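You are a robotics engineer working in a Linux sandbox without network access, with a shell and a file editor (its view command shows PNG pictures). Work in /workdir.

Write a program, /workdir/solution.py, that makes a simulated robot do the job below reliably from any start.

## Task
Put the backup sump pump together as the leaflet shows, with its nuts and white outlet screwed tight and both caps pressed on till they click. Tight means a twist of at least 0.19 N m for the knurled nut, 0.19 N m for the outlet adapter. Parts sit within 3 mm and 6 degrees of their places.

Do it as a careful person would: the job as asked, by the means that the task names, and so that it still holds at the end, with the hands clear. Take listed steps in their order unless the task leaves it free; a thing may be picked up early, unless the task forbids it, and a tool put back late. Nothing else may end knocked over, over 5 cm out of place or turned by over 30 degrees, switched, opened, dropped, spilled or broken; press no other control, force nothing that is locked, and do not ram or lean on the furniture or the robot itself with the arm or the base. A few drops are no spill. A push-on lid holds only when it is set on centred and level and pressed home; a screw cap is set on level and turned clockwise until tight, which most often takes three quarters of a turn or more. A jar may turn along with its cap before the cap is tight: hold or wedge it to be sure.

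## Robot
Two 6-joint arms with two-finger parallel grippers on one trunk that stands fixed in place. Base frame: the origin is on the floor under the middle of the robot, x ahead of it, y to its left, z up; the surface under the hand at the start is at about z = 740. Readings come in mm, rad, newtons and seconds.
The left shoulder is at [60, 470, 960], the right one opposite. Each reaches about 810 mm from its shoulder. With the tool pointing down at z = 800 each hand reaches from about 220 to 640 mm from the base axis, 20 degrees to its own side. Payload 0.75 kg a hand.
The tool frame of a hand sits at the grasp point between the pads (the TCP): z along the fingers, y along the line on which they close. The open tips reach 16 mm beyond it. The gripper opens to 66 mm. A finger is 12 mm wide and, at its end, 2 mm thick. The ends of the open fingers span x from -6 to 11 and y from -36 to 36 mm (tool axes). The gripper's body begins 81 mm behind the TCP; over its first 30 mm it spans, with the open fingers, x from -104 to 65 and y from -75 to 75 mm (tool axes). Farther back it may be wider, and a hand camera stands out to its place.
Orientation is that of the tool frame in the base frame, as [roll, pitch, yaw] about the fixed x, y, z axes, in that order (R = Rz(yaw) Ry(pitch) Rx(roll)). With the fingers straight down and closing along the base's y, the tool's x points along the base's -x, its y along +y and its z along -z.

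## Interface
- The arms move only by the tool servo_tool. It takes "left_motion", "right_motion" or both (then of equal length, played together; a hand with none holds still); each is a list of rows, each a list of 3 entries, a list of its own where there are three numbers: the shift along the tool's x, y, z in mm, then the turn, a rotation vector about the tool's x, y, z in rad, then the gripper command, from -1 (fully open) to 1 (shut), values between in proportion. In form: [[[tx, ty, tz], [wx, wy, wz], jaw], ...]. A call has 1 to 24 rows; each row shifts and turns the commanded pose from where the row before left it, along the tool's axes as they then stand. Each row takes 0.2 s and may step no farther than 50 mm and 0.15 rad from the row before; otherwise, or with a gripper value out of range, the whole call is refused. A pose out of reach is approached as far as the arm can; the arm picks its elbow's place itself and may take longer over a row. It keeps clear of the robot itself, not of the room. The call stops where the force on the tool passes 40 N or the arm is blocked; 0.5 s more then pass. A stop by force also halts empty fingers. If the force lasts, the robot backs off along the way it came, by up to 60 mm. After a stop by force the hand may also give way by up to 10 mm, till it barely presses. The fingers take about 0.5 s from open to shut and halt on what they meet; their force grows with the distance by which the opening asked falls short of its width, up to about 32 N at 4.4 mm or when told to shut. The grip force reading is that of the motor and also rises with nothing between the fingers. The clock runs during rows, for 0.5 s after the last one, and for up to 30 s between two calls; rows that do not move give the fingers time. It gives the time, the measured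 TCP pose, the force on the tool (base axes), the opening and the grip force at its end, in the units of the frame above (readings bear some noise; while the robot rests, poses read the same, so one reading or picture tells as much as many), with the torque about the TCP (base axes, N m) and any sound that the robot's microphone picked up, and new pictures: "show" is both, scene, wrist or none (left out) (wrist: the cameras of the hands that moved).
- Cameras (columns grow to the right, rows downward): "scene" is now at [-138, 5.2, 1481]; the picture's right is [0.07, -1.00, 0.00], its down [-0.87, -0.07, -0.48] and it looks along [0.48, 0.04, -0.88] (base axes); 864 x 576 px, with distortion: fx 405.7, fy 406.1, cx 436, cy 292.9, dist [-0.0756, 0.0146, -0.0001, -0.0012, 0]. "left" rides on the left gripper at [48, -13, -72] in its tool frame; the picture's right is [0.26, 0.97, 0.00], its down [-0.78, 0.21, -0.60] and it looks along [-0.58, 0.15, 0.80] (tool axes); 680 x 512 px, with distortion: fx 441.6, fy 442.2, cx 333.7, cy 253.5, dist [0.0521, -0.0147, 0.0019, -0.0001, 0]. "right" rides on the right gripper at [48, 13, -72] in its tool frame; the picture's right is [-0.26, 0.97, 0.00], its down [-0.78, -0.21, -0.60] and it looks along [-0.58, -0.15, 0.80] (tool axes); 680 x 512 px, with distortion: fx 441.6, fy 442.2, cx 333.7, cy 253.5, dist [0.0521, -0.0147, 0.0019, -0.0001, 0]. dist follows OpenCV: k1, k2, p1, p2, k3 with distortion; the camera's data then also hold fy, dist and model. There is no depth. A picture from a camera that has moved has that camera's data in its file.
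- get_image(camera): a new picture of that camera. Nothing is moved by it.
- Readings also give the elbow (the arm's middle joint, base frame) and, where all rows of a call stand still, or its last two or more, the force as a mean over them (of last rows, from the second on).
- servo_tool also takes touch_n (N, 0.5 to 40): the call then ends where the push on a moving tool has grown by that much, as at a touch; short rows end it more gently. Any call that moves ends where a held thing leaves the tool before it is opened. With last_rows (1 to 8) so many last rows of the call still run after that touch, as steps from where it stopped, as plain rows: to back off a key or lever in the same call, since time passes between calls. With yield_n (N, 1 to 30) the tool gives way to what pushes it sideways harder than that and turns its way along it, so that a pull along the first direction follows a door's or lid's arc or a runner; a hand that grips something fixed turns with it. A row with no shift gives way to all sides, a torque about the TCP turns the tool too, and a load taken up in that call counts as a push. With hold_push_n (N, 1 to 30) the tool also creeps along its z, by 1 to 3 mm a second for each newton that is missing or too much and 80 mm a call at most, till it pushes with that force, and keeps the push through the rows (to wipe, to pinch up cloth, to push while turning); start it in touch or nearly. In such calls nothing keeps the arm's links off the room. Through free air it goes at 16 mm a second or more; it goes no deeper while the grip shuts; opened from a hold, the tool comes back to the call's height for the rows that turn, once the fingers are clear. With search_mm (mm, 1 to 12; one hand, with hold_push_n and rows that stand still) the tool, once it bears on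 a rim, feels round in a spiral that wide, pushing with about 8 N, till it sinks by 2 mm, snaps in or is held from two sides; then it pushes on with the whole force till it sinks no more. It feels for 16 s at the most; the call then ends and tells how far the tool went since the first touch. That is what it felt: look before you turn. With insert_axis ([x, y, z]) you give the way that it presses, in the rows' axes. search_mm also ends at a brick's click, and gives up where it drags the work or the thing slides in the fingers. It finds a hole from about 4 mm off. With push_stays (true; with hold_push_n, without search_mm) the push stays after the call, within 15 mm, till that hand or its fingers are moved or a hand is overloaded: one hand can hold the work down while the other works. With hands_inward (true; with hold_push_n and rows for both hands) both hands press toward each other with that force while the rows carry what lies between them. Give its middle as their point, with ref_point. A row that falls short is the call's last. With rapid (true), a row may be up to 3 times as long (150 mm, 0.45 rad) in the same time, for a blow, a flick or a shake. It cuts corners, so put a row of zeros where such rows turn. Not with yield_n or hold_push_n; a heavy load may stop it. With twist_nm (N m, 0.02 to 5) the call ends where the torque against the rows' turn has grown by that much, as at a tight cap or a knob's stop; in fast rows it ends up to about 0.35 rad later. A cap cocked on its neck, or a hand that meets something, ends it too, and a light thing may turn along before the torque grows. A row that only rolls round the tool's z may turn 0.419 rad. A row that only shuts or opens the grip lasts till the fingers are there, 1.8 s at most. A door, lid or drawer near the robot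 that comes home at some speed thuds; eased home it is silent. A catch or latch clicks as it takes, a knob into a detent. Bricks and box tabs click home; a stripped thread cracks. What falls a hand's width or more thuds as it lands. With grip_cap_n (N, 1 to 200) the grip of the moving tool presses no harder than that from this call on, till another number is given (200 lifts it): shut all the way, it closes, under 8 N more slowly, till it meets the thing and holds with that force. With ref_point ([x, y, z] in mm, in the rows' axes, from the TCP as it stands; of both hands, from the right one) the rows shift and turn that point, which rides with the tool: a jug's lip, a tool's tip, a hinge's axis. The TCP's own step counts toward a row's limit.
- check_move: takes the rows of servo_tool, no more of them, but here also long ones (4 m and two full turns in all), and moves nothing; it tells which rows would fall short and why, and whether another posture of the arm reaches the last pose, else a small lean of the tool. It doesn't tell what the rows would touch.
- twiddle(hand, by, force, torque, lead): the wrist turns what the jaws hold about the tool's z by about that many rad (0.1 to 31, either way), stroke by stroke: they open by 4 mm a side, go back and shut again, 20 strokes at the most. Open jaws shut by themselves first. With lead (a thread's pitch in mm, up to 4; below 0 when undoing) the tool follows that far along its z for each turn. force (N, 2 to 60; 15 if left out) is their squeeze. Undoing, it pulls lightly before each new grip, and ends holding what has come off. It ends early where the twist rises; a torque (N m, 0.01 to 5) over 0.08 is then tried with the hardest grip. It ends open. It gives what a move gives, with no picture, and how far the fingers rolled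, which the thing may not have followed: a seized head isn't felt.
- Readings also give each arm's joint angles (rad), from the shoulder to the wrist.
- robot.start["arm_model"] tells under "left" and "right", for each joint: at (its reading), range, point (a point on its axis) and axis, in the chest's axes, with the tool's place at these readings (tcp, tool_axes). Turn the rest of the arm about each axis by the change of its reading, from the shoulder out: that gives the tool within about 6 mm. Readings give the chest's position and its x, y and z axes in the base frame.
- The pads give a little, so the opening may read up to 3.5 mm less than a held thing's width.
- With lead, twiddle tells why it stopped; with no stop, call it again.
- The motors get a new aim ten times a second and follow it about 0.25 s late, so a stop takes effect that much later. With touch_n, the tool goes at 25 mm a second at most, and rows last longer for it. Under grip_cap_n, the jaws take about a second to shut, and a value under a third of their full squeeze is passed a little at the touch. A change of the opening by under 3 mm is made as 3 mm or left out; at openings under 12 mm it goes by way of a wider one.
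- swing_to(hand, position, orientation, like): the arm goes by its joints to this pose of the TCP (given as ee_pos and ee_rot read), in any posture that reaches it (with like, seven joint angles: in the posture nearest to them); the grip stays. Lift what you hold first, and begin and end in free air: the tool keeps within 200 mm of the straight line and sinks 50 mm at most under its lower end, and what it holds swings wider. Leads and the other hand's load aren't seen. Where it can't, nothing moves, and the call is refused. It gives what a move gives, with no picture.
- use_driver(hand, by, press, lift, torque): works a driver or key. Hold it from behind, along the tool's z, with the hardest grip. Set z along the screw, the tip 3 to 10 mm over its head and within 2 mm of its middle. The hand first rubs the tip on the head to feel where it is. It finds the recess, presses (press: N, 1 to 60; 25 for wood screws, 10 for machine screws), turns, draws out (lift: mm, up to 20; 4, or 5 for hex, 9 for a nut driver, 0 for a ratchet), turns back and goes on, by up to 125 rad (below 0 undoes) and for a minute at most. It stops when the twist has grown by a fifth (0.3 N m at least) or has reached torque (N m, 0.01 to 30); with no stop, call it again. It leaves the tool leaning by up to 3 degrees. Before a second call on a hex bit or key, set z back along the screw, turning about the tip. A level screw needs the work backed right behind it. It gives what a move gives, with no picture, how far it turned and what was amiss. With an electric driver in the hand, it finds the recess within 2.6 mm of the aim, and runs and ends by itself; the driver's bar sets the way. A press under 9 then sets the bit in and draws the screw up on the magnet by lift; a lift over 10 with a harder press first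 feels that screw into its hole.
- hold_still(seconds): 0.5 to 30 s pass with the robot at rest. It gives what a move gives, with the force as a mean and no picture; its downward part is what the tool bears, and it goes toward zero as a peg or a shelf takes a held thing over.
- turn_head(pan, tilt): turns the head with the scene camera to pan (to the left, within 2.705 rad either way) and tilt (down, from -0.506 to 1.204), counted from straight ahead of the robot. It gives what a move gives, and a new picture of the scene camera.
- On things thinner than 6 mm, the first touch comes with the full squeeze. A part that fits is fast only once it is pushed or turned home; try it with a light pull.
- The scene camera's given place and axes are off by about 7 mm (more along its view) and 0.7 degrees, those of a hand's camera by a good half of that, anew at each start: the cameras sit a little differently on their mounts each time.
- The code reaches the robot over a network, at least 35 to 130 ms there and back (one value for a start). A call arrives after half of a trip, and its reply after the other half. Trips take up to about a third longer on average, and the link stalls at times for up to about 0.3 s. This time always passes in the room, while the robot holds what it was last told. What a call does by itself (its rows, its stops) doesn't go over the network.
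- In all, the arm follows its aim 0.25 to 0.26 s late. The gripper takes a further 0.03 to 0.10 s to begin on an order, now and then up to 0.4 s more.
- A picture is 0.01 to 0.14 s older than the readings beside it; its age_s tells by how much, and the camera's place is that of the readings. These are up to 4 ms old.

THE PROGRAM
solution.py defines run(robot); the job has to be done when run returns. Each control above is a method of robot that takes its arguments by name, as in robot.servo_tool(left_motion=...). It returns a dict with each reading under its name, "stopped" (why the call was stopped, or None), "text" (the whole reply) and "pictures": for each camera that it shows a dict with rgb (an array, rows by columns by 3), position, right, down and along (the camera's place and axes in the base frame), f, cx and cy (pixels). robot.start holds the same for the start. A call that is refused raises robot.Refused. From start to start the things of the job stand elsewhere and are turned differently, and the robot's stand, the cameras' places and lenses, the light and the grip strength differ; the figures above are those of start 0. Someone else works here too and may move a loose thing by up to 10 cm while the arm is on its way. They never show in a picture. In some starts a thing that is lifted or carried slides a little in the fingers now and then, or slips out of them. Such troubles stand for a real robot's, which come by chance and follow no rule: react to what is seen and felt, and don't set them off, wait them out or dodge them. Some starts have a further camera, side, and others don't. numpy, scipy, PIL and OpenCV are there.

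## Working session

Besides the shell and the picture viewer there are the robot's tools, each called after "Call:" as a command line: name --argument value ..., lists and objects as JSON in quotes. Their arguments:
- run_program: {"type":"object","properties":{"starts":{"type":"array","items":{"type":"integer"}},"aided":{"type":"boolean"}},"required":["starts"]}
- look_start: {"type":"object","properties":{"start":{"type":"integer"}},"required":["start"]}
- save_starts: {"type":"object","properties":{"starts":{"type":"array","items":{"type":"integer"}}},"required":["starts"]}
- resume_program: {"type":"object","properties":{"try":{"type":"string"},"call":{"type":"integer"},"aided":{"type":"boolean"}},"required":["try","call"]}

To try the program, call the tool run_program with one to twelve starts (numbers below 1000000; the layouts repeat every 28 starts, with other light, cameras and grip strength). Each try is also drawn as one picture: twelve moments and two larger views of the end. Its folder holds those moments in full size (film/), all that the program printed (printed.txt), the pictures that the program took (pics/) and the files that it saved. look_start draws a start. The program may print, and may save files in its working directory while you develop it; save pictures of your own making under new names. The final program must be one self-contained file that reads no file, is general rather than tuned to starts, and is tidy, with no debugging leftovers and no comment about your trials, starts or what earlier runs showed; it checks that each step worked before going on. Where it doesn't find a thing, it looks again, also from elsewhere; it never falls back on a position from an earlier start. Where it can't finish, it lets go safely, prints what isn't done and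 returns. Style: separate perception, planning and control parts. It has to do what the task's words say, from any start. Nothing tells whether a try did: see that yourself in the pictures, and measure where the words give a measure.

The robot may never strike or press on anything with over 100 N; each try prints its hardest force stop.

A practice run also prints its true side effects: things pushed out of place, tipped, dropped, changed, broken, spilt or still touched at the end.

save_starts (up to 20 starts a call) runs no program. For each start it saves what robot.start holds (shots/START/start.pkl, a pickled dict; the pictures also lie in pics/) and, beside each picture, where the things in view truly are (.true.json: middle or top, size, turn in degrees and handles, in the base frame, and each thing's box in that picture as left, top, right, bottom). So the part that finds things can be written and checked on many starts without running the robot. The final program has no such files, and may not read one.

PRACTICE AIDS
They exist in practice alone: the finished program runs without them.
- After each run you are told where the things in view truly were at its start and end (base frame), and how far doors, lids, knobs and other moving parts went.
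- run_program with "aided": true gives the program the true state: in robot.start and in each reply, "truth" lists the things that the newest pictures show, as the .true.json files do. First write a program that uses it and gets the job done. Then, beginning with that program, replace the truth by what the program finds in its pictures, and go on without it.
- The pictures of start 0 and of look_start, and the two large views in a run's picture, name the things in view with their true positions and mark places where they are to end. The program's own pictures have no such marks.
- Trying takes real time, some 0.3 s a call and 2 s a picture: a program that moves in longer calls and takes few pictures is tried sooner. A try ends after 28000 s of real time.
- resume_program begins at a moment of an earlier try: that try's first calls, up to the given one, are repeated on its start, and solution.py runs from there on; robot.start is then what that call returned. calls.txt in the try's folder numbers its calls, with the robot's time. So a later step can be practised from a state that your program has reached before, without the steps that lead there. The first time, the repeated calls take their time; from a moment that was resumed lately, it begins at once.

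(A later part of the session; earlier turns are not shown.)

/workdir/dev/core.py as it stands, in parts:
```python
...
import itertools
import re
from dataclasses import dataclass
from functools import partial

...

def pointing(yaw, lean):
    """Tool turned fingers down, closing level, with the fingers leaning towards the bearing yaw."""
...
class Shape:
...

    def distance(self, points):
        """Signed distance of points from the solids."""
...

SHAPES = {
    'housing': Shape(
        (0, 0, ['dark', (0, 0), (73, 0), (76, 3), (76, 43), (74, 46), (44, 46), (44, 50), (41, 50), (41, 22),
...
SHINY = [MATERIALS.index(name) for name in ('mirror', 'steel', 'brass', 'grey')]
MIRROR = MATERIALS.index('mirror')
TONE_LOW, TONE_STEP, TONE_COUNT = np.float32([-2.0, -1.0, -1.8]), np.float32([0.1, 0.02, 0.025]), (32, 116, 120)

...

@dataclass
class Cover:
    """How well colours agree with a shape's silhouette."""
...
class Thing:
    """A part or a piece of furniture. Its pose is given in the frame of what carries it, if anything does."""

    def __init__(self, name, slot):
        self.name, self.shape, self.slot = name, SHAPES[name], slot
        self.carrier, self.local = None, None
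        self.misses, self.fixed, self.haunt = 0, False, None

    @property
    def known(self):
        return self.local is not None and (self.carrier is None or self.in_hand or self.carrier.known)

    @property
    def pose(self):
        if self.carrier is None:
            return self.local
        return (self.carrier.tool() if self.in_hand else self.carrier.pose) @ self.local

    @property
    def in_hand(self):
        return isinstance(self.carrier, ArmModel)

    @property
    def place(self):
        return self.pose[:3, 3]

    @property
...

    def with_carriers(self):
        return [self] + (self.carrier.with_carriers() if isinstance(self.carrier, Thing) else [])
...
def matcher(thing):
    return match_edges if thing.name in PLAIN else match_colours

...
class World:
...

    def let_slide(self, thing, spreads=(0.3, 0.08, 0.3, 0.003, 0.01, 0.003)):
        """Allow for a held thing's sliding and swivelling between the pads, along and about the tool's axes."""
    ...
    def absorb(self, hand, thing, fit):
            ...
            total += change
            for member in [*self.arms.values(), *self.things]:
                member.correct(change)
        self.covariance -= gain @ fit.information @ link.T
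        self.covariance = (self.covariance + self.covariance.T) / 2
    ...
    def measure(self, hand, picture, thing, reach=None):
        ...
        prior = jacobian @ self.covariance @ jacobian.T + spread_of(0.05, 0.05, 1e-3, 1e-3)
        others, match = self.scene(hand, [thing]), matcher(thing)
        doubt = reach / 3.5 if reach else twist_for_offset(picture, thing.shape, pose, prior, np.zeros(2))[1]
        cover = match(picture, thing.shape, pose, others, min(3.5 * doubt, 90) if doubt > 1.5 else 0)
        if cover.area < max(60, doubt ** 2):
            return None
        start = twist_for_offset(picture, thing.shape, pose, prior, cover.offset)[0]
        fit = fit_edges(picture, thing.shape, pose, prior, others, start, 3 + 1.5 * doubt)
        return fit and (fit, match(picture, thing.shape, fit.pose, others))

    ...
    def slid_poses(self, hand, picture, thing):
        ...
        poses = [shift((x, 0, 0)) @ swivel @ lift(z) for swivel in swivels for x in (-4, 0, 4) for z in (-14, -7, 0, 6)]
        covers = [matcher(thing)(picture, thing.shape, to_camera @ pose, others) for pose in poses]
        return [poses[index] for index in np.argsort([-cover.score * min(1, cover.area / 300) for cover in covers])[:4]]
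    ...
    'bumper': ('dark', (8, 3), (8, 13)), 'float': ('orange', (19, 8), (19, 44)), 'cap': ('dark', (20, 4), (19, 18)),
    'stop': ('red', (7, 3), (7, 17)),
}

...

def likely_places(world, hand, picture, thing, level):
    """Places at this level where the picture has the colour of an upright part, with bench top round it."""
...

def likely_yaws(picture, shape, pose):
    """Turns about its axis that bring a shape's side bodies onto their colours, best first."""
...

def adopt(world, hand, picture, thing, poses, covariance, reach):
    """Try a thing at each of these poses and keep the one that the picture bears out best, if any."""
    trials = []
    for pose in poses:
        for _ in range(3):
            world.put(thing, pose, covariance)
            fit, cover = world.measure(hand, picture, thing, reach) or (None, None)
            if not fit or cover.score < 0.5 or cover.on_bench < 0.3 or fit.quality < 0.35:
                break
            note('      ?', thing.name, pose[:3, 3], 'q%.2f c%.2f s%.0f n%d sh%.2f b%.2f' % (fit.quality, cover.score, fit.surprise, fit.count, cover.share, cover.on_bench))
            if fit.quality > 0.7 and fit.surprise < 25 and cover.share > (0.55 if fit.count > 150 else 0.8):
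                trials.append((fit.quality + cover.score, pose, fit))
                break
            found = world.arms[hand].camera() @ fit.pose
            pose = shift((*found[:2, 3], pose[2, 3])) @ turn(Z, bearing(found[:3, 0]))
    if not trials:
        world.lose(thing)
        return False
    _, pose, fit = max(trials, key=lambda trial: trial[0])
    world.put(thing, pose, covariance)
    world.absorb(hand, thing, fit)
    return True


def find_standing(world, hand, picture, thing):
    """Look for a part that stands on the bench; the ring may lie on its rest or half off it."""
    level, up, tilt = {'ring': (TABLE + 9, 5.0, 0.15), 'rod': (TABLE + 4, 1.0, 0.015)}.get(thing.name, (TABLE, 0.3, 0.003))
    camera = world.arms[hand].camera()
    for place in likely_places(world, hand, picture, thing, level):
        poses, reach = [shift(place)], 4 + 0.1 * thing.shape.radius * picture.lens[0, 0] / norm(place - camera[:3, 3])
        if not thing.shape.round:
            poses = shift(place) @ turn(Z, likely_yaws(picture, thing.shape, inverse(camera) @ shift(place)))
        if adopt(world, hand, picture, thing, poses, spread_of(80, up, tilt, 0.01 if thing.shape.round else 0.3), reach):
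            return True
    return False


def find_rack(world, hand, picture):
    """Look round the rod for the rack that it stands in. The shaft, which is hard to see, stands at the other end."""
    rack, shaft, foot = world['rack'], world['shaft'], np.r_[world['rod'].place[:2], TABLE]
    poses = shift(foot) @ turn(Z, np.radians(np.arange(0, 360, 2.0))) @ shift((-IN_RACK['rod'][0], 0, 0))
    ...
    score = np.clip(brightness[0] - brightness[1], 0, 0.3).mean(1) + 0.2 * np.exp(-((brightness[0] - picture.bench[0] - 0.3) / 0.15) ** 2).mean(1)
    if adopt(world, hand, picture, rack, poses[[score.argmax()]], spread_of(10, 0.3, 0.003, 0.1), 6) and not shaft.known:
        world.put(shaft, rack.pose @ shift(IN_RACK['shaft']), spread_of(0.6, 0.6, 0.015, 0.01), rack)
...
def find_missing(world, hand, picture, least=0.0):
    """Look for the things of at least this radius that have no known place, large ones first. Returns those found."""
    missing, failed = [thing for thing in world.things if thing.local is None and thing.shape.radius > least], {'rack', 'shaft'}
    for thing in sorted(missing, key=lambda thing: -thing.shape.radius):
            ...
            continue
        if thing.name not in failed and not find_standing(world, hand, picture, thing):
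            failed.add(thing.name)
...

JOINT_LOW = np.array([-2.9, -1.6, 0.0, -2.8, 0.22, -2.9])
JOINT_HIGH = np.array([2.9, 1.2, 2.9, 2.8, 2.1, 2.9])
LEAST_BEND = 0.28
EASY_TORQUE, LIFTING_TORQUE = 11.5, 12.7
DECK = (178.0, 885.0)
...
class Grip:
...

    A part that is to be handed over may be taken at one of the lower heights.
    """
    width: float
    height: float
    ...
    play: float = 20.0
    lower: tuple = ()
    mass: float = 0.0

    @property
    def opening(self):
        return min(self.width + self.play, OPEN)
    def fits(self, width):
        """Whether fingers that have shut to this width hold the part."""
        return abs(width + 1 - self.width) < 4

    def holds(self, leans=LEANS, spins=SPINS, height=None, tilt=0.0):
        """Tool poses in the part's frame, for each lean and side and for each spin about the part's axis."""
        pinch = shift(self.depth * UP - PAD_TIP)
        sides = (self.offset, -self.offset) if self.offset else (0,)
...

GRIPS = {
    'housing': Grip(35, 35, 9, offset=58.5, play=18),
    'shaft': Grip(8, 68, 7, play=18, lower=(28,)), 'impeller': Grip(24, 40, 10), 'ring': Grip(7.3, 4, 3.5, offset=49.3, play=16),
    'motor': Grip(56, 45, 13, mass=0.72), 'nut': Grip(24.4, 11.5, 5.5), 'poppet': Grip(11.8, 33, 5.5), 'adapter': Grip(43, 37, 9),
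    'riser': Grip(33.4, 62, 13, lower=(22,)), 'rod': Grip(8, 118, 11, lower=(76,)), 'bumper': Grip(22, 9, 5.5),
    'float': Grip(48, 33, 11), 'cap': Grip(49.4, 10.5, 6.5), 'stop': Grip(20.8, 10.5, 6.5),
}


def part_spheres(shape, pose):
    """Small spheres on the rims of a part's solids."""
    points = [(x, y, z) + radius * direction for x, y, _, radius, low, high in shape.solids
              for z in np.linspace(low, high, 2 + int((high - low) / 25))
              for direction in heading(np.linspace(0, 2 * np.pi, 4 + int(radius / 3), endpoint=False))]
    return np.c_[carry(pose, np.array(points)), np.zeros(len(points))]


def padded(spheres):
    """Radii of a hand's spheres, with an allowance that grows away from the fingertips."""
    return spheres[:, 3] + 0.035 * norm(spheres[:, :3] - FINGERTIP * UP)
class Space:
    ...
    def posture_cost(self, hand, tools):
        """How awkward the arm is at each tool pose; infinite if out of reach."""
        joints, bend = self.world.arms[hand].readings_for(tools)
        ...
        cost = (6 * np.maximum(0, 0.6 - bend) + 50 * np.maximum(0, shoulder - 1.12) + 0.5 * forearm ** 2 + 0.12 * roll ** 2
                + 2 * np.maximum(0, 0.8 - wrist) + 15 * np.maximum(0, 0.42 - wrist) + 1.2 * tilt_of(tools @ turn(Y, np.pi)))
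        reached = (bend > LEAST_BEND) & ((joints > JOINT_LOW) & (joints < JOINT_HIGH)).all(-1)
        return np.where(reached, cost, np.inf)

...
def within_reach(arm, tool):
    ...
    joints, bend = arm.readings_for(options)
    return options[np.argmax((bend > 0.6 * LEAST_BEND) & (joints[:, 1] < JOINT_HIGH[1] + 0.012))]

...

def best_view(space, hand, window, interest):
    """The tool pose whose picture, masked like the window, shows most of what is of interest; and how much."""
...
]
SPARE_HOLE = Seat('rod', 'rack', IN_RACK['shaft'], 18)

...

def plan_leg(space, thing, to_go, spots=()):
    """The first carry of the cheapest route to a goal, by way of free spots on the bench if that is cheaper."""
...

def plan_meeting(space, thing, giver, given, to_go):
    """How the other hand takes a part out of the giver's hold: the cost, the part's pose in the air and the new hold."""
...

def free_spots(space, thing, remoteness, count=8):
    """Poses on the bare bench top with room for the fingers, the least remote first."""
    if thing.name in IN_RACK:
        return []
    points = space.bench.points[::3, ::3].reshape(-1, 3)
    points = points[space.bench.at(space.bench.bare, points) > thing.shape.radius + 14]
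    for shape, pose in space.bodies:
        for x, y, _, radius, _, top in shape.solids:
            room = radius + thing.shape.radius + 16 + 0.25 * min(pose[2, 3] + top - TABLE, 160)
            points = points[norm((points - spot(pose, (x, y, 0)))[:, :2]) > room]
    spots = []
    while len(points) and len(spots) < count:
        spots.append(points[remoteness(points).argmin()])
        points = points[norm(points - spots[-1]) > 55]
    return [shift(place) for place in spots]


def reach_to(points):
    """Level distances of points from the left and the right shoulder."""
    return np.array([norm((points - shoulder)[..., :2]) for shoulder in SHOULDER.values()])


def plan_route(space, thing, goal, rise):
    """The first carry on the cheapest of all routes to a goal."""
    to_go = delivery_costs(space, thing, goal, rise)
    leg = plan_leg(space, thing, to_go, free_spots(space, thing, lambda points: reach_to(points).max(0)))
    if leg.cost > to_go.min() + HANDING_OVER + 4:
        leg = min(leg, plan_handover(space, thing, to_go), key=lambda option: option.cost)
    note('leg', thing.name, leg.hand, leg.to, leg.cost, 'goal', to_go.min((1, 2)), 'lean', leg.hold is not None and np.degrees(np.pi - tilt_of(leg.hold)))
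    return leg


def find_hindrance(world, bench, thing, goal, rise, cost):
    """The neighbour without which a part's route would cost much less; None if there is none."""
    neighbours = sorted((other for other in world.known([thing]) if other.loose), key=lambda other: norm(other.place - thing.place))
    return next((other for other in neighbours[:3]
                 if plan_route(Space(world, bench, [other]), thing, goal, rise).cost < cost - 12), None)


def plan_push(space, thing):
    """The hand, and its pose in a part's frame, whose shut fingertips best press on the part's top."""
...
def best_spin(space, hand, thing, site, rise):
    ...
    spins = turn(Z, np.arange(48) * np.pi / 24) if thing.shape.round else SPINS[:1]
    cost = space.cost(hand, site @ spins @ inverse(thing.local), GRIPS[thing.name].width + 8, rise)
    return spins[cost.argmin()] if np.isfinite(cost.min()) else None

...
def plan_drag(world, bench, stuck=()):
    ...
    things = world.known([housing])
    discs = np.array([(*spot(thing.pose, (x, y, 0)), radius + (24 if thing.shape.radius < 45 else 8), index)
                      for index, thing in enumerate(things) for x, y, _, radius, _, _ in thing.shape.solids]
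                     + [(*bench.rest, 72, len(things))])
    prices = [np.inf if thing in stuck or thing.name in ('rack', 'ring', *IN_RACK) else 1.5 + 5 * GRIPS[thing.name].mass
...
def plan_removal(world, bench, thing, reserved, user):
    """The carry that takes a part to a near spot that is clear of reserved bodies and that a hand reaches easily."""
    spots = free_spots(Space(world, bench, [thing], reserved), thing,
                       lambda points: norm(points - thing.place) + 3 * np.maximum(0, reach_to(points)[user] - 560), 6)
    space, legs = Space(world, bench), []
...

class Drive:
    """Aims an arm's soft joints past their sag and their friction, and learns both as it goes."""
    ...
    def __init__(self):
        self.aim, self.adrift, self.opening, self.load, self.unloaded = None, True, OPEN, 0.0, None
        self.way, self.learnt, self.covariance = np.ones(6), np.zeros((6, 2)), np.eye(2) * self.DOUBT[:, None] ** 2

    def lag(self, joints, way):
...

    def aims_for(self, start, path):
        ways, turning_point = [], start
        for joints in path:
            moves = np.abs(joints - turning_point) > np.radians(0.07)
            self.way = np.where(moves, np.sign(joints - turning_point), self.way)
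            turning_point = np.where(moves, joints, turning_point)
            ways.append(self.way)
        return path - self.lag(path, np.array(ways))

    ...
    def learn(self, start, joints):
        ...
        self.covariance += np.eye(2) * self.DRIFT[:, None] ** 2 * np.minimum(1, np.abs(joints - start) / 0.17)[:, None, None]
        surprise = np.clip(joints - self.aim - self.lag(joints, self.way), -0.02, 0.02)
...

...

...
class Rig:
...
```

View /workdir/view/a.png

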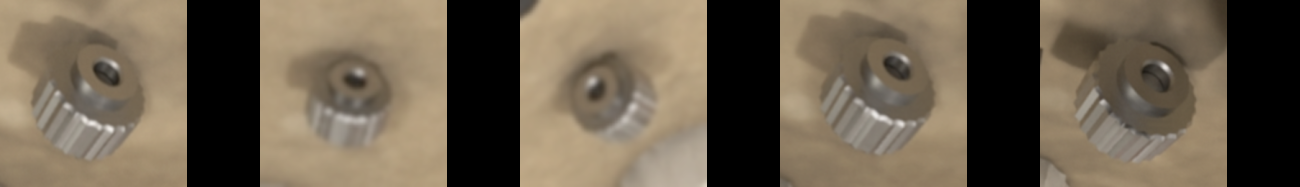

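```bash
cd /workdir/dev; cat > e3.py <<'E'
from ed import *
# ---- drive
sub('60',"""        self.aim, self.adrift, self.opening, self.load, self.unloaded = None, True, OPEN, 0.0, None
        self.way, self.learnt, self.covariance = np.ones(6), np.zeros((6, 2)), np.eye(2) * self.DOUBT[:, None] ** 2
""","""        self.aim, self.told, self.adrift, self.opening = None, None, True, OPEN
        self.way, self.idle, self.load, self.unloaded = np.ones(6), np.zeros(6), 0.0, None
        self.learnt, self.covariance = np.zeros((6, 2)), np.eye(2) * self.DOUBT[:, None] ** 2
""")
sub('60',"""    def aims_for(self, start, path):
        ways, turning_point = [], start
""","""    def urged(self):
        \"\"\"The way that each joint is pushed. One that has stood for a while is left at ease, where it doesn't creep.\"\"\"
        return self.way * (self.idle < 3)

    def aims_for(self, start, path):
        ways, turning_point = [], start
""")
sub('60',"""            turning_point = np.where(moves, joints, turning_point)
            ways.append(self.way)
""","""            turning_point, self.idle = np.where(moves, joints, turning_point), np.where(moves, 0, self.idle + 1)
            ways.append(self.urged())
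""")
sub('60',"self.lag(joints, self.way), -0.02, 0.02)","self.lag(joints, self.urged()), -0.02, 0.02)")
sub('60',"(surprise * self.way < 0)","(surprise * self.urged() < 0)")
span('60',"    def row(self, step","    def rows_to","""    def row(self, pose=None):
        \"\"\"A row of the servo tool that leads to a pose, rounded as the robot rounds it so that the next row makes up for that.\"\"\"
        step = np.zeros(6) if pose is None else to_twist(inverse(self.told) @ pose)
        step = np.r_[step[:3].round(1), step[3:].round(4)]
        self.told = self.told @ from_twist(step)
        return [step[:3].tolist(), step[3:].tolist(), float(np.clip(1 - 2 * self.opening / OPEN, -1, 1))]

""")
sub('60',"rows += map(self.row, steps)","rows += map(self.row, poses[1:])")
sub('60',"""            drive.aim = joints

""","""            drive.aim = joints
        drive.told = link_frames(drive.aim)[6]

""")
sub('60',"""            self.read(self.robot.servo_tool(**{hand + '_motion': rows[first:first + 24]}, **shown, **options))
""","""            try:
                self.read(self.robot.servo_tool(**{hand + '_motion': rows[first:first + 24]}, **shown, **options))
            except self.robot.Refused as refusal:
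                self.anchor(hand)
                raise Setback(f'a move was refused ({refusal})')
""")
span('70',"class Setback(Exception)","class Scout","")
sub('60',"class Drive:",'''class Setback(Exception):
    """A step did not go as planned. The place, if one is given, has to be looked at anew."""

    def __init__(self, message, place=None):
        super().__init__(message)
        self.place = place


class DeadEnd(Exception):
    """The job can't go on."""


class Drive:''')
# ---- travel and rise go on after a stop by friction
sub('70',"""        path = plan_path(self.space(other=OTHER[hand]), arm, within_reach(arm, tool), spheres)
        if not self.rig.follow(hand, path, still=2 * show, show=show):
            raise Setback(f'the {hand} arm was stopped on its way', arm.tool()[:3, 3])

    def rise(self, hand, height, **options):
        return self.rig.glide(hand, lift(height) @ self.arms[hand].tool(), **options)
""","""        for _ in range(8):
            path = plan_path(self.space(other=OTHER[hand]), arm, within_reach(arm, tool), spheres)
            if self.rig.follow(hand, path, still=2 * show, show=show):
                return
            if not self.rig.stopped_by_friction(hand):
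                break
        raise Setback(f'the {hand} arm was stopped on its way', arm.tool()[:3, 3])

    def rise(self, hand, height, **options):
        goal = lift(height) @ self.arms[hand].tool()
        for _ in range(4):
            if self.rig.glide(hand, goal, **options) or not self.rig.stopped_by_friction(hand):
                break
""")
sub('60',"""                self.anchor(hand)
                drive.adrift = True
""","""                drive.stop = self.reply['stopped'] or ''
                self.anchor(hand)
                drive.adrift = True
""")
sub('60',"self.aim, self.told, self.adrift, self.opening = None, None, True, OPEN","self.aim, self.told, self.adrift, self.stop, self.opening = None, None, True, '', OPEN")
sub('60',"""    def follow(self, hand, path""","""    def stopped_by_friction(self, hand):
        \"\"\"Whether the last stop was one by force of an arm so straight that its joints' friction reads as a large force.\"\"\"
        return 'force' in self.drives[hand].stop and self.world.arms[hand].joints[2] < ELBOW_STRAIGHT + 0.8

    def follow(self, hand, path""")
# ---- reach
sub('50',"""JOINT_LOW = np.array([-2.9, -1.6, 0.0, -2.8, 0.22, -2.9])
JOINT_HIGH = np.array([2.9, 1.2, 2.9, 2.8, 2.1, 2.9])
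LEAST_BEND = 0.28
""","""JOINT_LOW = np.array([-2.9, -1.6, 0.0, -2.8, 0.18, -2.9])
JOINT_HIGH = np.array([2.9, 1.29, 2.9, 2.8, 2.1, 2.9])
LOWEST_SHOULDER, LEAST_BEND = 1.2, 0.28
""")
sub('50',"""tilt_of(tools @ turn(Y, np.pi)))
        reached""","""tilt_of(tools @ turn(Y, np.pi))
                + 12 * (shoulder > LOWEST_SHOULDER))
        reached""")
sub('50',"JOINT_HIGH[1] + 0.012","LOWEST_SHOULDER + 0.012")
sub('50','''"""How awkward the arm is at each tool pose; infinite if out of reach."""''','''"""How awkward the arm is at each tool pose: much so if it would fall a little short, infinitely if far."""''')

# ---- shapes at rest
sub('00',"import re\n","import re\nfrom copy import copy\n")
sub('20',"""             'blue')

""","""             'blue')
MIRROR, STEEL = MATERIALS.index('mirror'), MATERIALS.index('steel')

""")
sub('30',"MIRROR = MATERIALS.index('mirror')\n","")
sub('20',"""    def distance(self, points):""","""    def resting(self, tilt):
        \"\"\"The pose in which the shape rests on a level top at a tilt, with its middle over the origin.\"\"\"
        lowest = (self.rims[:, 2:4] @ (-np.sin(tilt), np.cos(tilt))).min() if tilt else 0.0
        return shift((-self.height / 2 * np.sin(tilt), 0, -lowest)) @ turn(Y, tilt)

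    def seen_at(self, tilt):
        \"\"\"The shape as it looks at a tilt: polished faces mirror the bench top, unless they are turned up.\"\"\"
        if tilt < 0.6 or not self.round:
            return self
        _, _, r0, z0, r1, z1, _ = self.faces.T
        turned_up = unit(np.c_[np.abs(z1 - z0), r0 - r1]) @ (np.sin(tilt), np.cos(tilt)) > 0.6
        shape = copy(self)
        shape.materials = np.where(np.isin(self.materials, (MIRROR, STEEL)), np.where(turned_up, STEEL, MIRROR), self.materials)
        return shape

    def distance(self, points):""")
sub('20',"""
SHAPES = {""","""# The tilts in degrees at which a part that has fallen over may come to rest.
FALLEN_TILTS = {'shaft': [90], 'impeller': [119], 'nut': [90, 180], 'poppet': [107], 'adapter': [90, 180], 'riser': [90],
                'rod': [91], 'bumper': [90], 'float': [90], 'cap': [90, 180], 'stop': [90, 180]}

SHAPES = {""")
sub('40',"""        self.misses, self.fixed, self.haunt = 0, False, None
""","""        self.rests = [self.shape.resting(tilt) for tilt in np.radians([0, *FALLEN_TILTS.get(name, ())])]
        self.misses, self.fixed, self.upset, self.haunt, self.decoys = 0, False, False, None, []
""")
sub('40','''    """A part or a piece of furniture. Its pose is given in the frame of what carries it, if anything does."""
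''','''    """A part or a piece of furniture. Its pose is given in the frame of what carries it, if anything does.

    One that is upset may have fallen over. Its haunt is the seat it was last at, its decoys are places that only looked like it.
    """
''')
sub('40',"""    def with_carriers(self):""","""    @property
    def middle(self):
        return spot(self.pose, self.shape.height / 2 * UP)

    @property
    def fallen(self):
        return not self.in_hand and tilt_of(self.pose) > 1

    def looks(self):
        return self.shape.seen_at(tilt_of(self.pose))

    def at_rest(self, pose):
        \"\"\"Of the poses in which the thing rests on the bench top, the one most like this.\"\"\"
        rest = min(self.rests, key=lambda rest: abs(tilt_of(rest) - tilt_of(pose)))
        rest = turn(Z, bearing(pose[:3, Z if lies(rest) else X])) @ rest
        return shift((*(pose - rest)[:2, 3], TABLE)) @ rest

    def with_carriers(self):""")
sub('10',"""def pointing(yaw, lean):""","""def lies(pose):
    return abs(pose[2, 2]) < 0.8


def pointing(yaw, lean):""")
sub('40',"""    return match_edges if thing.name in PLAIN else match_colours""","""    return match_edges if thing.name in PLAIN and not lies(thing.pose) else match_colours""")
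sub('40',"""        others, match = self.scene(hand, [thing]), matcher(thing)
        doubt = reach / 3.5 if reach else twist_for_offset(picture, thing.shape, pose, prior, np.zeros(2))[1]
        cover = match(picture, thing.shape, pose,""","""        shape, others, match = thing.looks(), self.scene(hand, [thing]), matcher(thing)
        doubt = reach / 3.5 if reach else twist_for_offset(picture, shape, pose, prior, np.zeros(2))[1]
        cover = match(picture, shape, pose,""")
sub('40',"""        start = twist_for_offset(picture, thing.shape, pose, prior, cover.offset)[0]
        fit = fit_edges(picture, thing.shape, pose, prior, others, start, 3 + 1.5 * doubt)
        return fit and (fit, match(picture, thing.shape, fit.pose, others))""","""        start = twist_for_offset(picture, shape, pose, prior, cover.offset)[0]
        fit = fit_edges(picture, shape, pose, prior, others, start, 3 + 1.5 * doubt)
        return fit and (fit, match(picture, shape, fit.pose, others))""")
sub('40',"covers = [matcher(thing)(picture, thing.shape, to_camera @ pose, others) for pose in poses]","match, shape = matcher(thing), thing.looks()\n        covers = [match(picture, shape, to_camera @ pose, others) for pose in poses]")
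sub('40',"""    def let_slide(self""","""    def pin(self, thing, height):
        \"\"\"Take it as known that a thing which is estimated to sit this high over its seat is in fact on it.\"\"\"
        link = self.covariance[thing.slot.start + Z].copy()
        gain = link / (link[thing.slot.start + Z] + 0.15 ** 2)
        self.correct(-height * gain)
        self.covariance -= np.outer(gain, link)

    def correct(self, change):
        for member in [*self.arms.values(), *self.things]:
            member.correct(change)

    def let_slide(self""")
sub('40',"""            for member in [*self.arms.values(), *self.things]:
                member.correct(change)
        self.covariance -= gain @""","""            self.correct(change)
        self.covariance -= gain @""")

# ---- finding
sub('45',"""    'stop': ('red', (7, 3), (7, 17)),
""","""    'stop': ('red', (7, 3), (7, 17)), 'lying nut': ('steel', (6, 6), (6, 15)), 'lying shaft': ('steel', (1, 6), (1, 70)),
""")
span('45',"def likely_places","def likely_yaws",'''def likely_poses(world, hand, picture, thing, rest, level=TABLE):
    """Poses of a part that rests like this on a level, where the picture has its colour with bench top round it."""
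    material, low, high = BADGES.get('lying ' * lies(rest) + thing.name) or BADGES[thing.name]
    outer, hollow, camera = thing.shape.solids[0, 3], thing.name == 'ring', world.arms[hand].camera()
    body, around = carry(rest, np.vstack([circle(*ring) for ring in np.linspace(low, high, 3)])), circle(1.15 * outer + 7, 0, 12)
    yaws = np.zeros(1)
    if lies(rest):
        around[:, X] *= (0.6 * thing.shape.height + 7) / (1.15 * outer + 7)
        yaws = np.linspace(0, 2 * np.pi, 2 * int(max(6, thing.shape.height / 3)), endpoint=False)
    colour = picture.likeness(MATERIALS.index(material)) * unexplained(world, hand, picture)
    pixels = picture.grid(3 if outer < 15 else 5).reshape(-1, 2)
    pixels = pixels[picture.at(cv2.blur(colour, (161, 161) if hollow else (13, 13)), pixels) > (0.02 if hollow else 0.2)]
    middles = world.on_plane(hand, picture.rays(pixels), level + body[:, Z].mean())
    for decoy in thing.decoys:
        middles = middles[norm((middles - decoy)[:, :2]) > 25]
    middles = middles[norm(middles - camera[:3, 3]) < 750]
    sites = shift(middles)[:, None] @ turn(Z, yaws) @ shift(-body.mean(0))

    def mean(layer, points):
        return np.array([picture.at(layer, picture.project(carry(inverse(camera) @ column, points))).mean(1)
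                         for column in sites.swapaxes(0, 1)]).T

    score = mean(colour, body) * (1 - mean(colour, around)) * np.minimum(1, mean(picture.likeness(0), around) / 0.35)
    best = []
    while len(best) < (12 if lies(rest) else 3) and score.size and score.max() > 0.4:
        place, yaw = np.unravel_index(score.argmax(), score.shape)
        best.append(sites[place, yaw] @ rest)
        score[np.ix_(norm(middles - middles[place]) < outer + 15, np.abs(wrap(yaws - yaws[yaw])) < 0.4)] = 0
    return best


''')
span('45',"def adopt(","def find_rack",'''def adopt(world, hand, picture, thing, poses, covariance, reach):
    """Try a thing at each of these poses and keep the one that the picture bears out best, if any."""
    trials = []
    for pose in poses:
        for _ in range(3):
            world.put(thing, pose, covariance(pose))
            fit, cover = world.measure(hand, picture, thing, reach) or (None, None)
            if not fit or cover.score < 0.5 or cover.on_bench < 0.3 or fit.quality < 0.35:
                break
            note('      ?', thing.name, pose[:3, 3], 't%d y%d' % (np.degrees(tilt_of(pose)), np.degrees(bearing(pose[:3, 2]))), 'q%.2f c%.2f s%.0f n%d sh%.2f b%.2f' % (fit.quality, cover.score, fit.surprise, fit.count, cover.share, cover.on_bench))
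            if fit.quality > 0.7 and fit.surprise < 25 and cover.share > (0.55 if fit.count > 150 else 0.8):
                trials.append((fit.quality + cover.score - 0.03 * thing.fallen, pose, fit))
                break
            found = thing.at_rest(world.arms[hand].camera() @ fit.pose)
            pose = lift(pose[2, 3] - found[2, 3]) @ found
    if not trials:
        world.lose(thing)
        return False
    _, pose, fit = max(trials, key=lambda trial: trial[0])
    world.put(thing, pose, covariance(pose))
    world.absorb(hand, thing, fit)
    return True


def find_on_bench(world, hand, picture, thing, near=None):
    """Look for a part that stands on the bench or, if it is upset, lies there. The ring may lie on its rest or half off it."""
    level, up, tilt = {'ring': (TABLE + 9, 5.0, 0.15), 'rod': (TABLE + 4, 1.0, 0.015)}.get(thing.name, (TABLE, 0.3, 0.003))
    camera, groups = world.arms[hand].camera(), []
    if thing.name in BADGES:
        groups = [[pose] for pose in likely_poses(world, hand, picture, thing, np.eye(4), level)]
    if not thing.shape.round:
        groups = [pose @ turn(Z, likely_yaws(picture, thing.shape, inverse(camera) @ pose)) for pose, in groups]
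    if thing.upset:
        groups += [likely_poses(world, hand, picture, thing, rest) for rest in thing.rests[1:]]
        groups = [[pose for poses in groups for pose in poses if near is None or norm(pose[:3, 3] - near) < 40 + thing.shape.height]]

    def covariance(pose):
        return spread_of(80, 0.4, 0.01, 0.3) if lies(pose) else spread_of(80, up, tilt, 0.01 if thing.shape.round else 0.3)

    return any(adopt(world, hand, picture, thing, poses, covariance,
                     4 + 0.1 * thing.shape.radius * picture.lens[0, 0] / norm(poses[0][:3, 3] - camera[:3, 3]))
               for poses in groups if len(poses))


''')
sub('45',"poses[[score.argmax()]], spread_of(10, 0.3, 0.003, 0.1), 6)","poses[[score.argmax()]], lambda pose: spread_of(10, 0.3, 0.003, 0.1), 6)")
sub('45',"thing.shape.radius > least], {'rack', 'shaft'}","thing.shape.radius > least], {'rack'}")
sub('45',"not find_standing(world","not find_on_bench(world")
E
python e3.py && python build.py && grep -n "find_standing\|likely_places" *.py | cut -c1-100
```

```text
e2.py:30:sub('45',"""        if thing.name not in failed and not find_standing""","""        if thin
e2.py:32:        if thing.name not in failed and not find_standing""")
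e3.py:206:span('45',"def likely_places","def likely_yaws",'''def likely_poses(world, hand, picture, 
e3.py:285:sub('45',"not find_standing(world","not find_on_bench(world")
```

```bash
cd /workdir/dev; cat > e4.py <<'E'
from ed import *
sub('50',"""    A part that is to be handed over may be taken at one of the lower heights.
    \"\"\"
""","""    A part that is to be handed over may be taken at one of the lower heights. To be turned over, it is taken at the
    shallow height and depth, which leave room for the fingertips whichever way it rests.
    \"\"\"
""")
sub('50',"""    lower: tuple = ()
    mass: float = 0.0
""","""    lower: tuple = ()
    shallow: tuple = ()
    widest: float = 0.0
    mass: float = 0.0
""")
sub('50',"return abs(width + 1 - self.width) < 4","return self.width - 5 < width < max(self.width, self.widest) + 3")
sub('50',"""    def holds(self, leans=LEANS, spins=SPINS, height=None, tilt=0.0):""","""    def holds(self, leans=LEANS, spins=SPINS, height=None, depth=None, tilt=0.0):""")
sub('50',"shift(self.depth * UP - PAD_TIP)","shift((depth or self.depth) * UP - PAD_TIP)")
span('50',"GRIPS = {","def part_spheres","""GRIPS = {
    'housing': Grip(35, 35, 9, offset=58.5, play=18),
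    'shaft': Grip(8, 68, 7, play=18, lower=(28,), shallow=(28, 3.5)),
    'impeller': Grip(24, 40, 10, shallow=(36, 5)),
    'ring': Grip(7.3, 4, 3.5, offset=49.3, play=16),
    'motor': Grip(56, 45, 13, mass=0.72),
    'nut': Grip(24.4, 11.5, 5.5, shallow=(9.5, 3.5)),
    'poppet': Grip(11.8, 33, 5.5, shallow=(25, 3.5)),
    'adapter': Grip(43, 37, 9, shallow=(15, 6), widest=51.6),
    'riser': Grip(33.4, 62, 13, lower=(22,), shallow=(45, 8)),
    'rod': Grip(8, 118, 11, lower=(76,), shallow=(76, 3.5)),
    'bumper': Grip(22, 9, 5.5, shallow=(8, 3.5)),
    'float': Grip(48, 33, 11, shallow=(28, 7)),
    'cap': Grip(49.4, 10.5, 6.5, shallow=(9.5, 4)),
    'stop': Grip(20.8, 10.5, 6.5, shallow=(9.5, 3.5)),
}


""")
sub('50',"""def padded(spheres):""","""def footprint(shape, pose):
    \"\"\"Discs (x, y, top, radius) that cover a body as seen from above.\"\"\"
    top = carry(pose, shape.hull)[:, Z].max()
    return [(*spot(pose, (x, y, z))[:2], top if lies(pose) else pose[2, 3] + high, radius)
            for x, y, _, radius, low, high in shape.solids for z in np.linspace(low, high, 1 + lies(pose) * int(2 + (high - low) / 25))]


def padded(spheres):""")
span('50',"SPARE_HOLE = ","@dataclass\nclass Leg","\n\n")
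span('50',"def plan_leg(","def plan_meeting",'''def first_leg(holds, taking, to_go, sites, tables, last='goal', ends=()):
    """The first carry of the cheapest route, given for each hand and hold the costs of taking a part and of its last carry.

    On the way it may be set down at sites, which have such a table of costs each. The route may also stop at the first sites, the ends.
    """
    target = np.full(to_go.shape, -1)
    for _ in range(4 * bool(sites)):
        remaining = (tables + to_go).min((1, 2, 3), keepdims=True)
        remaining[:len(ends)] = 0
        onward = tables + remaining + RESTAGING
        target, to_go = np.where(onward.min(0) < to_go, onward.argmin(0), target), np.minimum(onward.min(0), to_go)
    best = cheapest(taking + to_go)
    index = np.broadcast_to(target, taking.shape)[best]
    return Leg((taking + to_go)[best], list(SIDE)[best[0]], holds[best[1:]], *([last] if index < 0 else ['bench', sites[index]]))


def plan_leg(space, thing, to_go, spots=()):
    """The first carry of the cheapest route to a goal, by way of free spots on the bench if that is cheaper."""
    grip = GRIPS[thing.name]
    holds = grip.holds()

    def costs(site):
        return np.array([space.cost(hand, site @ holds, grip.opening, 40, grip.mass) for hand in SIDE])

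    taking = costs(thing.pose)
    if not len(spots) or (taking + to_go).min() <= to_go.min() + RESTAGING:
        return first_leg(holds, taking, to_go, [], None)
    tables = np.array([costs(site) for site in spots])
    if thing.shape.round:
        return first_leg(holds, taking, to_go, spots, tables.min(-1, keepdims=True))
    tables = np.array([np.roll(table, -k, -1) for table in tables for k in range(0, len(SPINS), 3)])
    return first_leg(holds, taking, to_go, [site @ spin for site in spots for spin in SPINS[::3]], tables)


''')
span('50',"def free_spots(","def reach_to",'''def free_spots(space, thing, remoteness, count=8):
    """Poses on the bare bench top with room for the fingers, the least remote first."""
    points = space.bench.points[::3, ::3].reshape(-1, 3)
    points = points[space.bench.at(space.bench.bare, points) > thing.shape.radius + 14]
    for body in space.bodies:
        for x, y, top, radius in footprint(*body):
            points = points[norm(points[:, :2] - (x, y)) > radius + thing.shape.radius + 16 + 0.25 * min(top - TABLE, 160)]
    spots = []
    while len(points) and len(spots) < count:
        spots.append(points[remoteness(points).argmin()])
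        points = points[norm(points - spots[-1]) > 55]
    return [shift(place) for place in spots]


def lying_sites(space, thing, spots):
    """The poses at these spots in which a part has room to lie on its side."""
    def has_room(site):
        outline = carry(site, thing.shape.hull) * (1, 1, 0) + (TABLE + 40) * UP
        return space.bench.at(space.bench.bare, outline).min() > 14 and space.distance(outline).min() > 25

    return list(filter(has_room, (site @ spin @ rest for site in spots for spin in SPINS[::2] for rest in thing.rests[1:2])))


def plan_righting(space, thing, to_go, lay=False):
    """The first carry on the cheapest way to get a fallen part upright, onto the bench or into the other hand.

    With lay, the part is upright, and is to be laid down where it can later be righted.
    """
    grip = GRIPS[thing.name]
    holds = grip.holds(np.radians(np.arange(-175, 180, 10)), SPINS, *grip.shallow)

    def costs(site):
        tools, cost = site @ holds, np.full((2, *holds.shape[:2]), np.inf)
        apt = (np.abs(tools[..., 2, 1]) < 0.15) & (tools[..., 2, 2] < -0.3)
        cost[:, apt] = [space.cost(hand, tools[apt], grip.opening, 40) for hand in SIDE]
        return cost

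    spots = free_spots(space, thing, lambda points: reach_to(points).max(0), 7)
    spots += free_spots(space, thing, lambda points: norm(points - thing.place) + reach_to(points).min(0), 2)
    ends = [] if thing.name in IN_RACK else spots
    sites, taking = ends + lying_sites(space, thing, spots), costs(thing.pose)
    tables = np.array([costs(site).min(-1, keepdims=True) for site in sites]).reshape(-1, 2, len(holds), 1)
    passing = np.full(tables.shape[1:], np.inf)
    leg = first_leg(holds, taking, passing, sites, tables, ends=ends)
    if leg.cost < 30:
        return leg
    easy = np.minimum(tables.min(0, initial=np.inf), taking.min(-1, keepdims=True)) < 12
    for index, lean, _ in np.argwhere(easy):
        passing[index, lean] = HANDING_OVER + plan_meeting(space, thing, list(SIDE)[index], holds[lean, 0], to_go)[0]
    if lay and sites:
        remaining = (tables + passing).min((1, 2, 3))
        return first_leg(holds, taking, np.full(passing.shape, np.inf), sites, tables + remaining[:, None, None, None], ends=sites)
    return Leg(np.inf) if lay else first_leg(holds, taking, passing, sites, tables, 'hand', ends)


''')
span('50',"def plan_route(","    note('leg'",'''def plan_route(space, thing, goal, rise):
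    """The first carry on the cheapest of all routes to a goal."""
    to_go = delivery_costs(space, thing, goal, rise)
    if thing.fallen:
        leg = plan_righting(space, thing, to_go)
    else:
        spots = [] if thing.name in IN_RACK else free_spots(space, thing, lambda points: reach_to(points).max(0))
        leg = plan_leg(space, thing, to_go, spots)
        if leg.cost > to_go.min() + HANDING_OVER + 4:
            leg = min(leg, plan_handover(space, thing, to_go), key=lambda option: option.cost)
''')
sub('50',"""    cost = space.cost(hand, site @ spins @ inverse(thing.local), GRIPS[thing.name].width + 8, rise)
""","""    tools = site @ spins @ inverse(thing.local)
    cost = space.cost(hand, tools, GRIPS[thing.name].width + 8, rise) + 20 * np.abs(tools[:, 2, 1])
""")
sub('50',"""    discs = np.array([(*spot(thing.pose, (x, y, 0)), radius + (24 if thing.shape.radius < 45 else 8), index)
                      for index, thing in enumerate(things) for x, y, _, radius, _, _ in thing.shape.solids]
""","""    discs = np.array([(x, y, TABLE, radius + (24 if thing.shape.radius < 45 else 8), index)
                      for index, thing in enumerate(things) for x, y, _, radius in footprint(thing.shape, thing.pose)]
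""")
sub('50',"""    spots = free_spots(Space(world, bench, [thing], reserved), thing,
""","""    if thing.fallen:
        return plan_righting(Space(world, bench, extra=reserved), thing, np.full((2, len(LEANS), len(SPINS)), np.inf))
    spots = free_spots(Space(world, bench, [thing], reserved), thing,
""")
sub('50',"""def best_view(space""","""def close_view(space, thing, hands):
    \"\"\"The hand and the tool pose for a close look at a part; None if no hand gets near it.\"\"\"
    options = []
    for hand in hands:
        ways = list(itertools.product((180, 220, 270), (-0.3, 0.1, 0.4, 0.7), (-0.7, 0.0, 0.7, 1.3)))
        tools = np.array([viewing(hand, thing.middle, *way) for way in ways])
        eyes = (tools @ nominal_mount(hand))[:, :3, 3]
        sight = space.distance(np.linspace(thing.middle + 25 * UP, eyes, 12).reshape(-1, 3)).reshape(12, -1).min(0)
        cost = space.posture_cost(hand, tools) + 0.04 * np.array(ways)[:, 0] + 0.3 * np.maximum(0, 22 - sight)
        cost[space.clearance(tools, hand_spheres(hand, OPEN)) < 20] = np.inf
        options += [(cost.min(), hand, tools[cost.argmin()])] if np.isfinite(cost.min()) else []
    return min(options, key=lambda option: option[0], default=[None] * 3)[1:]


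def best_view(space""")

# ---- skills
sub('70',"""        for thing in self.look(hand, *wanted):
            raise Setback(f'the {thing.name} is not seen where it should be', thing.place)
""","""        for thing in self.look(hand, *wanted):
            place = thing.place
            if thing.loose and thing.upset:
                self.world.lose(thing)
            thing.upset = thing.upset or thing.loose
            raise Setback(f'the {thing.name} is not seen where it should be', place)
""")
sub('70','''"""Go over a picture for what has gone from its place and for what is still to be found."""''','''"""Go over a picture for what has gone from its place and for what is still to be found. Returns what is found."""''')
sub('70',"""        seen.update(find_missing(world, hand, picture, least))
""","""        found = find_missing(world, hand, picture, least)
        seen.update(found)
""")
sub('70',"""        snap(self, hand, picture, seen)

""","""        snap(self, hand, picture, seen)
        return found

    def view_from(self, hand, tool):
        self.make_way(hand)
        self.rig.drives[hand].opening = OPEN
        self.travel(hand, tool, show=True)
        return self.rig.picture(hand)

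    def inspect(self, thing):
        \"\"\"Tell from close by how a part rests, which may not show from afar.\"\"\"
        hand, tool = close_view(self.space(thing), thing, [hand for hand in SIDE if not self.held(hand)])
        if hand is None:
            return
        picture, place = self.view_from(hand, tool), thing.middle
        self.world.lose(thing)
        mark(self, hand, picture)
        seen = self.world.observe(hand, self.world.develop(hand, picture))
        if not find_on_bench(self.world, hand, picture, thing, place):
            thing.decoys.append(place)
        snap(self, hand, picture, seen | {thing})
        note('  inspected', thing.name, thing.known and (thing.middle, np.degrees(tilt_of(thing.pose)), np.degrees(bearing(thing.pose[:3, 2]))))

""")
span('70',"        for count in range(24):","        raise DeadEnd('not found","""        for count in range(28):
            missing = [thing for thing in self.world.things if thing.local is None]
            if not missing and count >= least:
                return
            for thing in missing if count in (8, 18) else ():
                thing.upset, thing.decoys, self.bench.searched[:] = True, [], 0
            interest = self.bench.interest(near)
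            views = {hand: best_view(self.space(), hand, arm.window, interest) for hand, arm in self.arms.items()
                     if not self.held(hand)}
            last = hand = max(views, key=lambda hand: views[hand][0] * (1.4 if hand == last else 1))
            note('search', [thing.name for thing in missing], hand, views[hand][0], views[hand][1][:3, 3])
            picture = self.view_from(hand, views[hand][1])
            found = self.study(hand, picture)
            self.bench.add(self.world, hand, picture)
            self.bench.update(self.world)
            for thing in found:
                if thing.upset and thing.loose and len(thing.rests) > 1:
                    self.inspect(thing)
""")
sub('70',"', '.join(missing))","', '.join(thing.name for thing in missing))")
sub('70',"""    def reach_for(self, hand, thing, hold):""","""    def depth_of(self, thing, hold):
        \"\"\"How far below a part's top the fingertips are in a hold.\"\"\"
        up = thing.pose[2, :3] if thing.carrier is None else UP
        return ((thing.shape.hull - spot(hold, PAD_TIP)) @ up).max()

    def reach_for(self, hand, thing, hold):""")
sub('70',"""        above = thing.shape.height - spot(hold, PAD_TIP)[2]
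        above = min(above, 28) if thing.name == 'housing' else above
""","""        above = min(self.depth_of(thing, hold), 28 if thing.name == 'housing' else np.inf)
""")
sub('70',"""        self.rig.play(hand, opening=0)
        note('  shut'""","""        self.rig.play(hand, opening=0)
        thing.upset = thing.name != 'housing'
        note('  shut'""")
span('70',"        above = thing.shape.height - spot(inverse(thing.local)","        self.expect(hand, thing)\n\n    def set_down","""        self.rig.play(hand, opening=min(self.arms[hand].width + 10, OPEN))
        self.rig.drives[hand].bear(0.0)
        self.world.put(thing, pose, covariance, carrier)
        self.rise(hand, self.depth_of(thing, inverse(pose) @ self.arms[hand].tool()) + 12, still=1, show=True)
""")
span('70',"        self.travel(hand, site @ lift(35)","    def shift_part","""        self.travel(hand, lift(35) @ site @ spin @ inverse(thing.local), show=True)
        self.world.let_slide(thing)
        self.look(hand, thing)
        self.rig.glide(hand, lift(-1.5) @ site @ spin @ inverse(thing.local), 6, free=False)
        self.let_go(hand, thing, thing.at_rest(thing.pose), spread_of(4.0, 0.4, 0.01, 0.08) if lies(site) else spread_of(2.0, 0.3, 0.003, 0.03))

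""")
# ---- job
sub('80',"        for _ in range(8):\n            space, goal","        for _ in range(14):\n            space, goal")
sub('80',"hindrance = leg.cost > 21 and find_hindrance","hindrance = leg.cost > (60 if thing.fallen else 21) and find_hindrance")
span('80',"    def remove(self","    def empty_hands",'''    def remove(self, hindrance, thing):
        """Move a part that keeps the fingers from another. One that can't stand by itself is laid down."""
        reserved = [(SHAPES['motor'], shift((*thing.middle[:2], TABLE)))]
        if hindrance.name in IN_RACK and not hindrance.fallen:
            seat = next(seat for seat in SEATS if seat.name == hindrance.name)
            to_go = delivery_costs(self.space(), hindrance, self.site(seat), seat.entry + 25)
            leg = plan_righting(Space(self.world, self.bench, extra=reserved), hindrance, to_go, lay=True)
        else:
            leg = plan_removal(self.world, self.bench, hindrance, reserved, np.argmin(reach_to(hindrance.place)))
        if np.isinf(leg.cost):
            raise Setback(f'the {hindrance.name} cannot be taken away from the {thing.name}', thing.place)
        self.shift_part(hindrance, leg)

''')
span('80',"    def set_aside(self","        raise Setback(f'there is no room",'''    def set_aside(self, hand, thing):
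        """Put a held part down on a near free spot: upright if it stands by itself and the hold allows, or else on its side."""
        space = self.space()
        spots = free_spots(space, thing, lambda points: norm(points - thing.place) + reach_to(points).max(0), 20)
        upright, lying = [site @ turn(Z, bearing(thing.pose[:3, 0])) for site in spots], lying_sites(space, thing, spots[:8])
        for site in lying + upright if thing.name in IN_RACK else upright + lying:
            if best_spin(space, hand, thing, site, 40) is not None:
                return self.set_down(hand, thing, site)
''')
sub('80',"spread_of(0.5, 3.0, 0.02, 0.02), base)","spread_of(0.5, 1.2 + 0.4 * seat.release, 0.02, 0.02), base)")
sub('80',"""        if seat.pitch:
            self.run_down(thing, seat)
        thing.fixed = True
""","""        if seat.pitch:
            self.run_down(thing, seat)
        else:
            self.world.pin(thing, self.offset(thing, seat)[2])
        thing.fixed = True
""")
sub('80',"""            if twist > wanted:
                return self.rise(turner.hand, 35)
""","""            if twist > wanted:
                self.world.pin(thing, self.offset(thing, seat)[2])
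                return self.rise(turner.hand, 35)
""")
sub('80',"""        fitter.expect(self.hand, thing)

    def height""","""        fitter.expect(self.hand, thing)
        fitter.settle(self.hand, self.tool(0.0), PAD_TIP, 1.0)

    def height""")
sub('80',"""        for _ in range(6):
            try:
                if setback:
                    self.back_off()
""","""        for attempt in range(7):
            try:
                if setback:
                    self.back_off()
                if attempt in (3, 5):
                    self.empty_hands()
""")
E
python e4.py && python build.py && cat > t37.py <<'E'
"""Offline: righting plans for fallen parts."""
from t18 import *
rng=np.random.default_rng(int(sys.argv[1]))
for s in map(int,sys.argv[2:]):
    w,b=world_of(s);H=w['housing']
    for k in range(20):
        tugs,bl=plan_drag(w,b)
        if not tugs: break
        if bl: w.put(bl[0],plan_clearing(w,b,bl[0],tugs).site,np.eye(6));continue
        w.put(H,tugs[0][2],np.eye(6))
    for seat,th in zip(SEATS,w.things[2:]):
        site=w[seat.base].pose@shift(seat.place);goal,rise=site@lift(seat.release),seat.entry+25-seat.release;p0=th.place.copy()
        for rest in th.rests[1:]:
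            sp=free_spots(Space(w,b,[th]),th,lambda p:norm(p-p0)+rng.random(len(p))*100,3);L=lying_sites(Space(w,b,[th]),th,sp) if lies(rest) else [x@rest for x in sp]
            w.put(th,L[rng.integers(len(L))],np.eye(6));out='%d %-8s %3d at %s:'%(s,th.name,np.degrees(tilt_of(rest)),th.place[:2].round());t0=time.time()
            for k in range(6):
                leg=plan_route(Space(w,b),th,goal,rise)
                if np.isinf(leg.cost): out+=' INF!!';break
                out+=' %s%d(%.0f)%s'%(leg.hand[0],np.degrees(np.pi-tilt_of(th.pose@leg.hold)),leg.cost,leg.to)
                if leg.to!='bench': break
                w.put(th,leg.site,np.eye(6));out+='%d'%np.degrees(tilt_of(leg.site))
            print(out,'%.0fs'%(time.time()-t0),flush=True)
        w.put(th,site,np.eye(6),w[seat.base])
E
OMP_NUM_THREADS=1 python t37.py 0 3 6
```

```text
3 shaft     90 at [477. -43.]: r15(12)hand 4s
3 impeller 119 at [422. 505.]: l13(17)hand 5s
3 nut       90 at [251. 232.]: l14(14)bench90 l54(8)bench0 l14(1)goal 2s
3 nut      180 at [258. 246.]: l45(18)bench90 l45(9)bench0 l14(1)goal 2s
3 nut       90 at [ 406. -125.]: r4(14)bench90 r54(8)bench0 r44(4)goal 2s
3 nut      180 at [ 438. -186.]: r54(20)bench90 r45(9)bench0 r44(4)goal 2s
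3 nut       90 at [536. 192.]: l4(14)bench90 l45(8)bench0 l14(1)goal 2s
3 nut      180 at [546. 210.]: l54(18)bench90 l54(8)bench0 l14(1)goal 2s
3 poppet   107 at [ 636. -168.]: r11(18)bench107 r41(11)bench0 r18(3)goal 2s
3 adapter   90 at [ 372. -112.]: r45(9)bench0 r14(1)goal 1s
3 adapter  180 at [ 366. -204.]: r54(18)bench90 r45(10)bench0 r18(2)goal 2s
3 riser     90 at [352. -60.]: r4(14)bench90 r35(8)bench0 r10(1)goal 1s
3 rod       91 at [ 416. -206.]: r5(11)hand 2s
3 bumper    90 at [ 362. -246.]: r54(9)bench0 l27(3)goal 1s
3 float     90 at [ 588. -334.]: r4(13)bench90 r45(8)bench0 l29(4)goal 2s
3 cap       90 at [609. 503.]: l45(10)bench0 l14(2)goal 1s
3 cap      180 at [564. 516.]: l45(17)bench90 l54(9)bench0 l0(2)goal 2s
3 stop      90 at [230.  84.]: l24(16)bench90 l45(9)bench0 l14(1)goal 2s
3 stop     180 at [258. 102.]: r34(18)bench90 r45(8)bench0 r0(6)bench0 l0(0)goal 3s
6 shaft     90 at [691. -75.]: INF!! 3s
6 impeller 119 at [481. 586.]: INF!! 6s
6 nut       90 at [ 344. -157.]: r35(10)bench0 l18(1)goal 1s
6 nut      180 at [420. -78.]: r45(18)bench90 r35(9)bench0 r29(2)goal 2s
6 nut       90 at [352.  41.]: l4(14)bench90 r45(9)bench0 r34(3)goal 2s
6 nut      180 at [330. 174.]: l45(20)bench90 r35(10)bench0 l18(1)goal 2s
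6 nut       90 at [344. 257.]: l45(8)bench0 l27(2)goal 1s
6 nut      180 at [348. 264.]: l45(18)bench90 l45(8)bench0 l27(2)goal 2s
6 poppet   107 at [ 726. -222.]: INF!! 4s
6 adapter   90 at [ 396. -150.]: r35(9)bench0 l27(2)goal 1s
6 adapter  180 at [ 402. -150.]: r45(17)bench90 r45(9)bench0 l27(2)goal 2s
6 riser     90 at [ 514. -348.]: r45(11)bench0 l27(2)goal 1s
6 rod       91 at [ 708. -307.]: INF!! 5s
6 bumper    90 at [384. -35.]: r45(10)bench0 r27(3)goal 1s
6 float     90 at [ 568. -252.]: r45(8)bench0 r29(2)goal 1s
6 cap       90 at [591. 575.]: l54(12)bench0 l0(1)goal 1s
6 cap      180 at [564. 552.]: l45(17)bench90 r54(8)bench0 r44(5)goal 2s
6 stop      90 at [ 402. -124.]: l35(11)bench0 l18(2)goal 1s
6 stop     180 at [330. -24.]: r45(17)bench90 r45(9)bench0 r18(2)goal 2s
```

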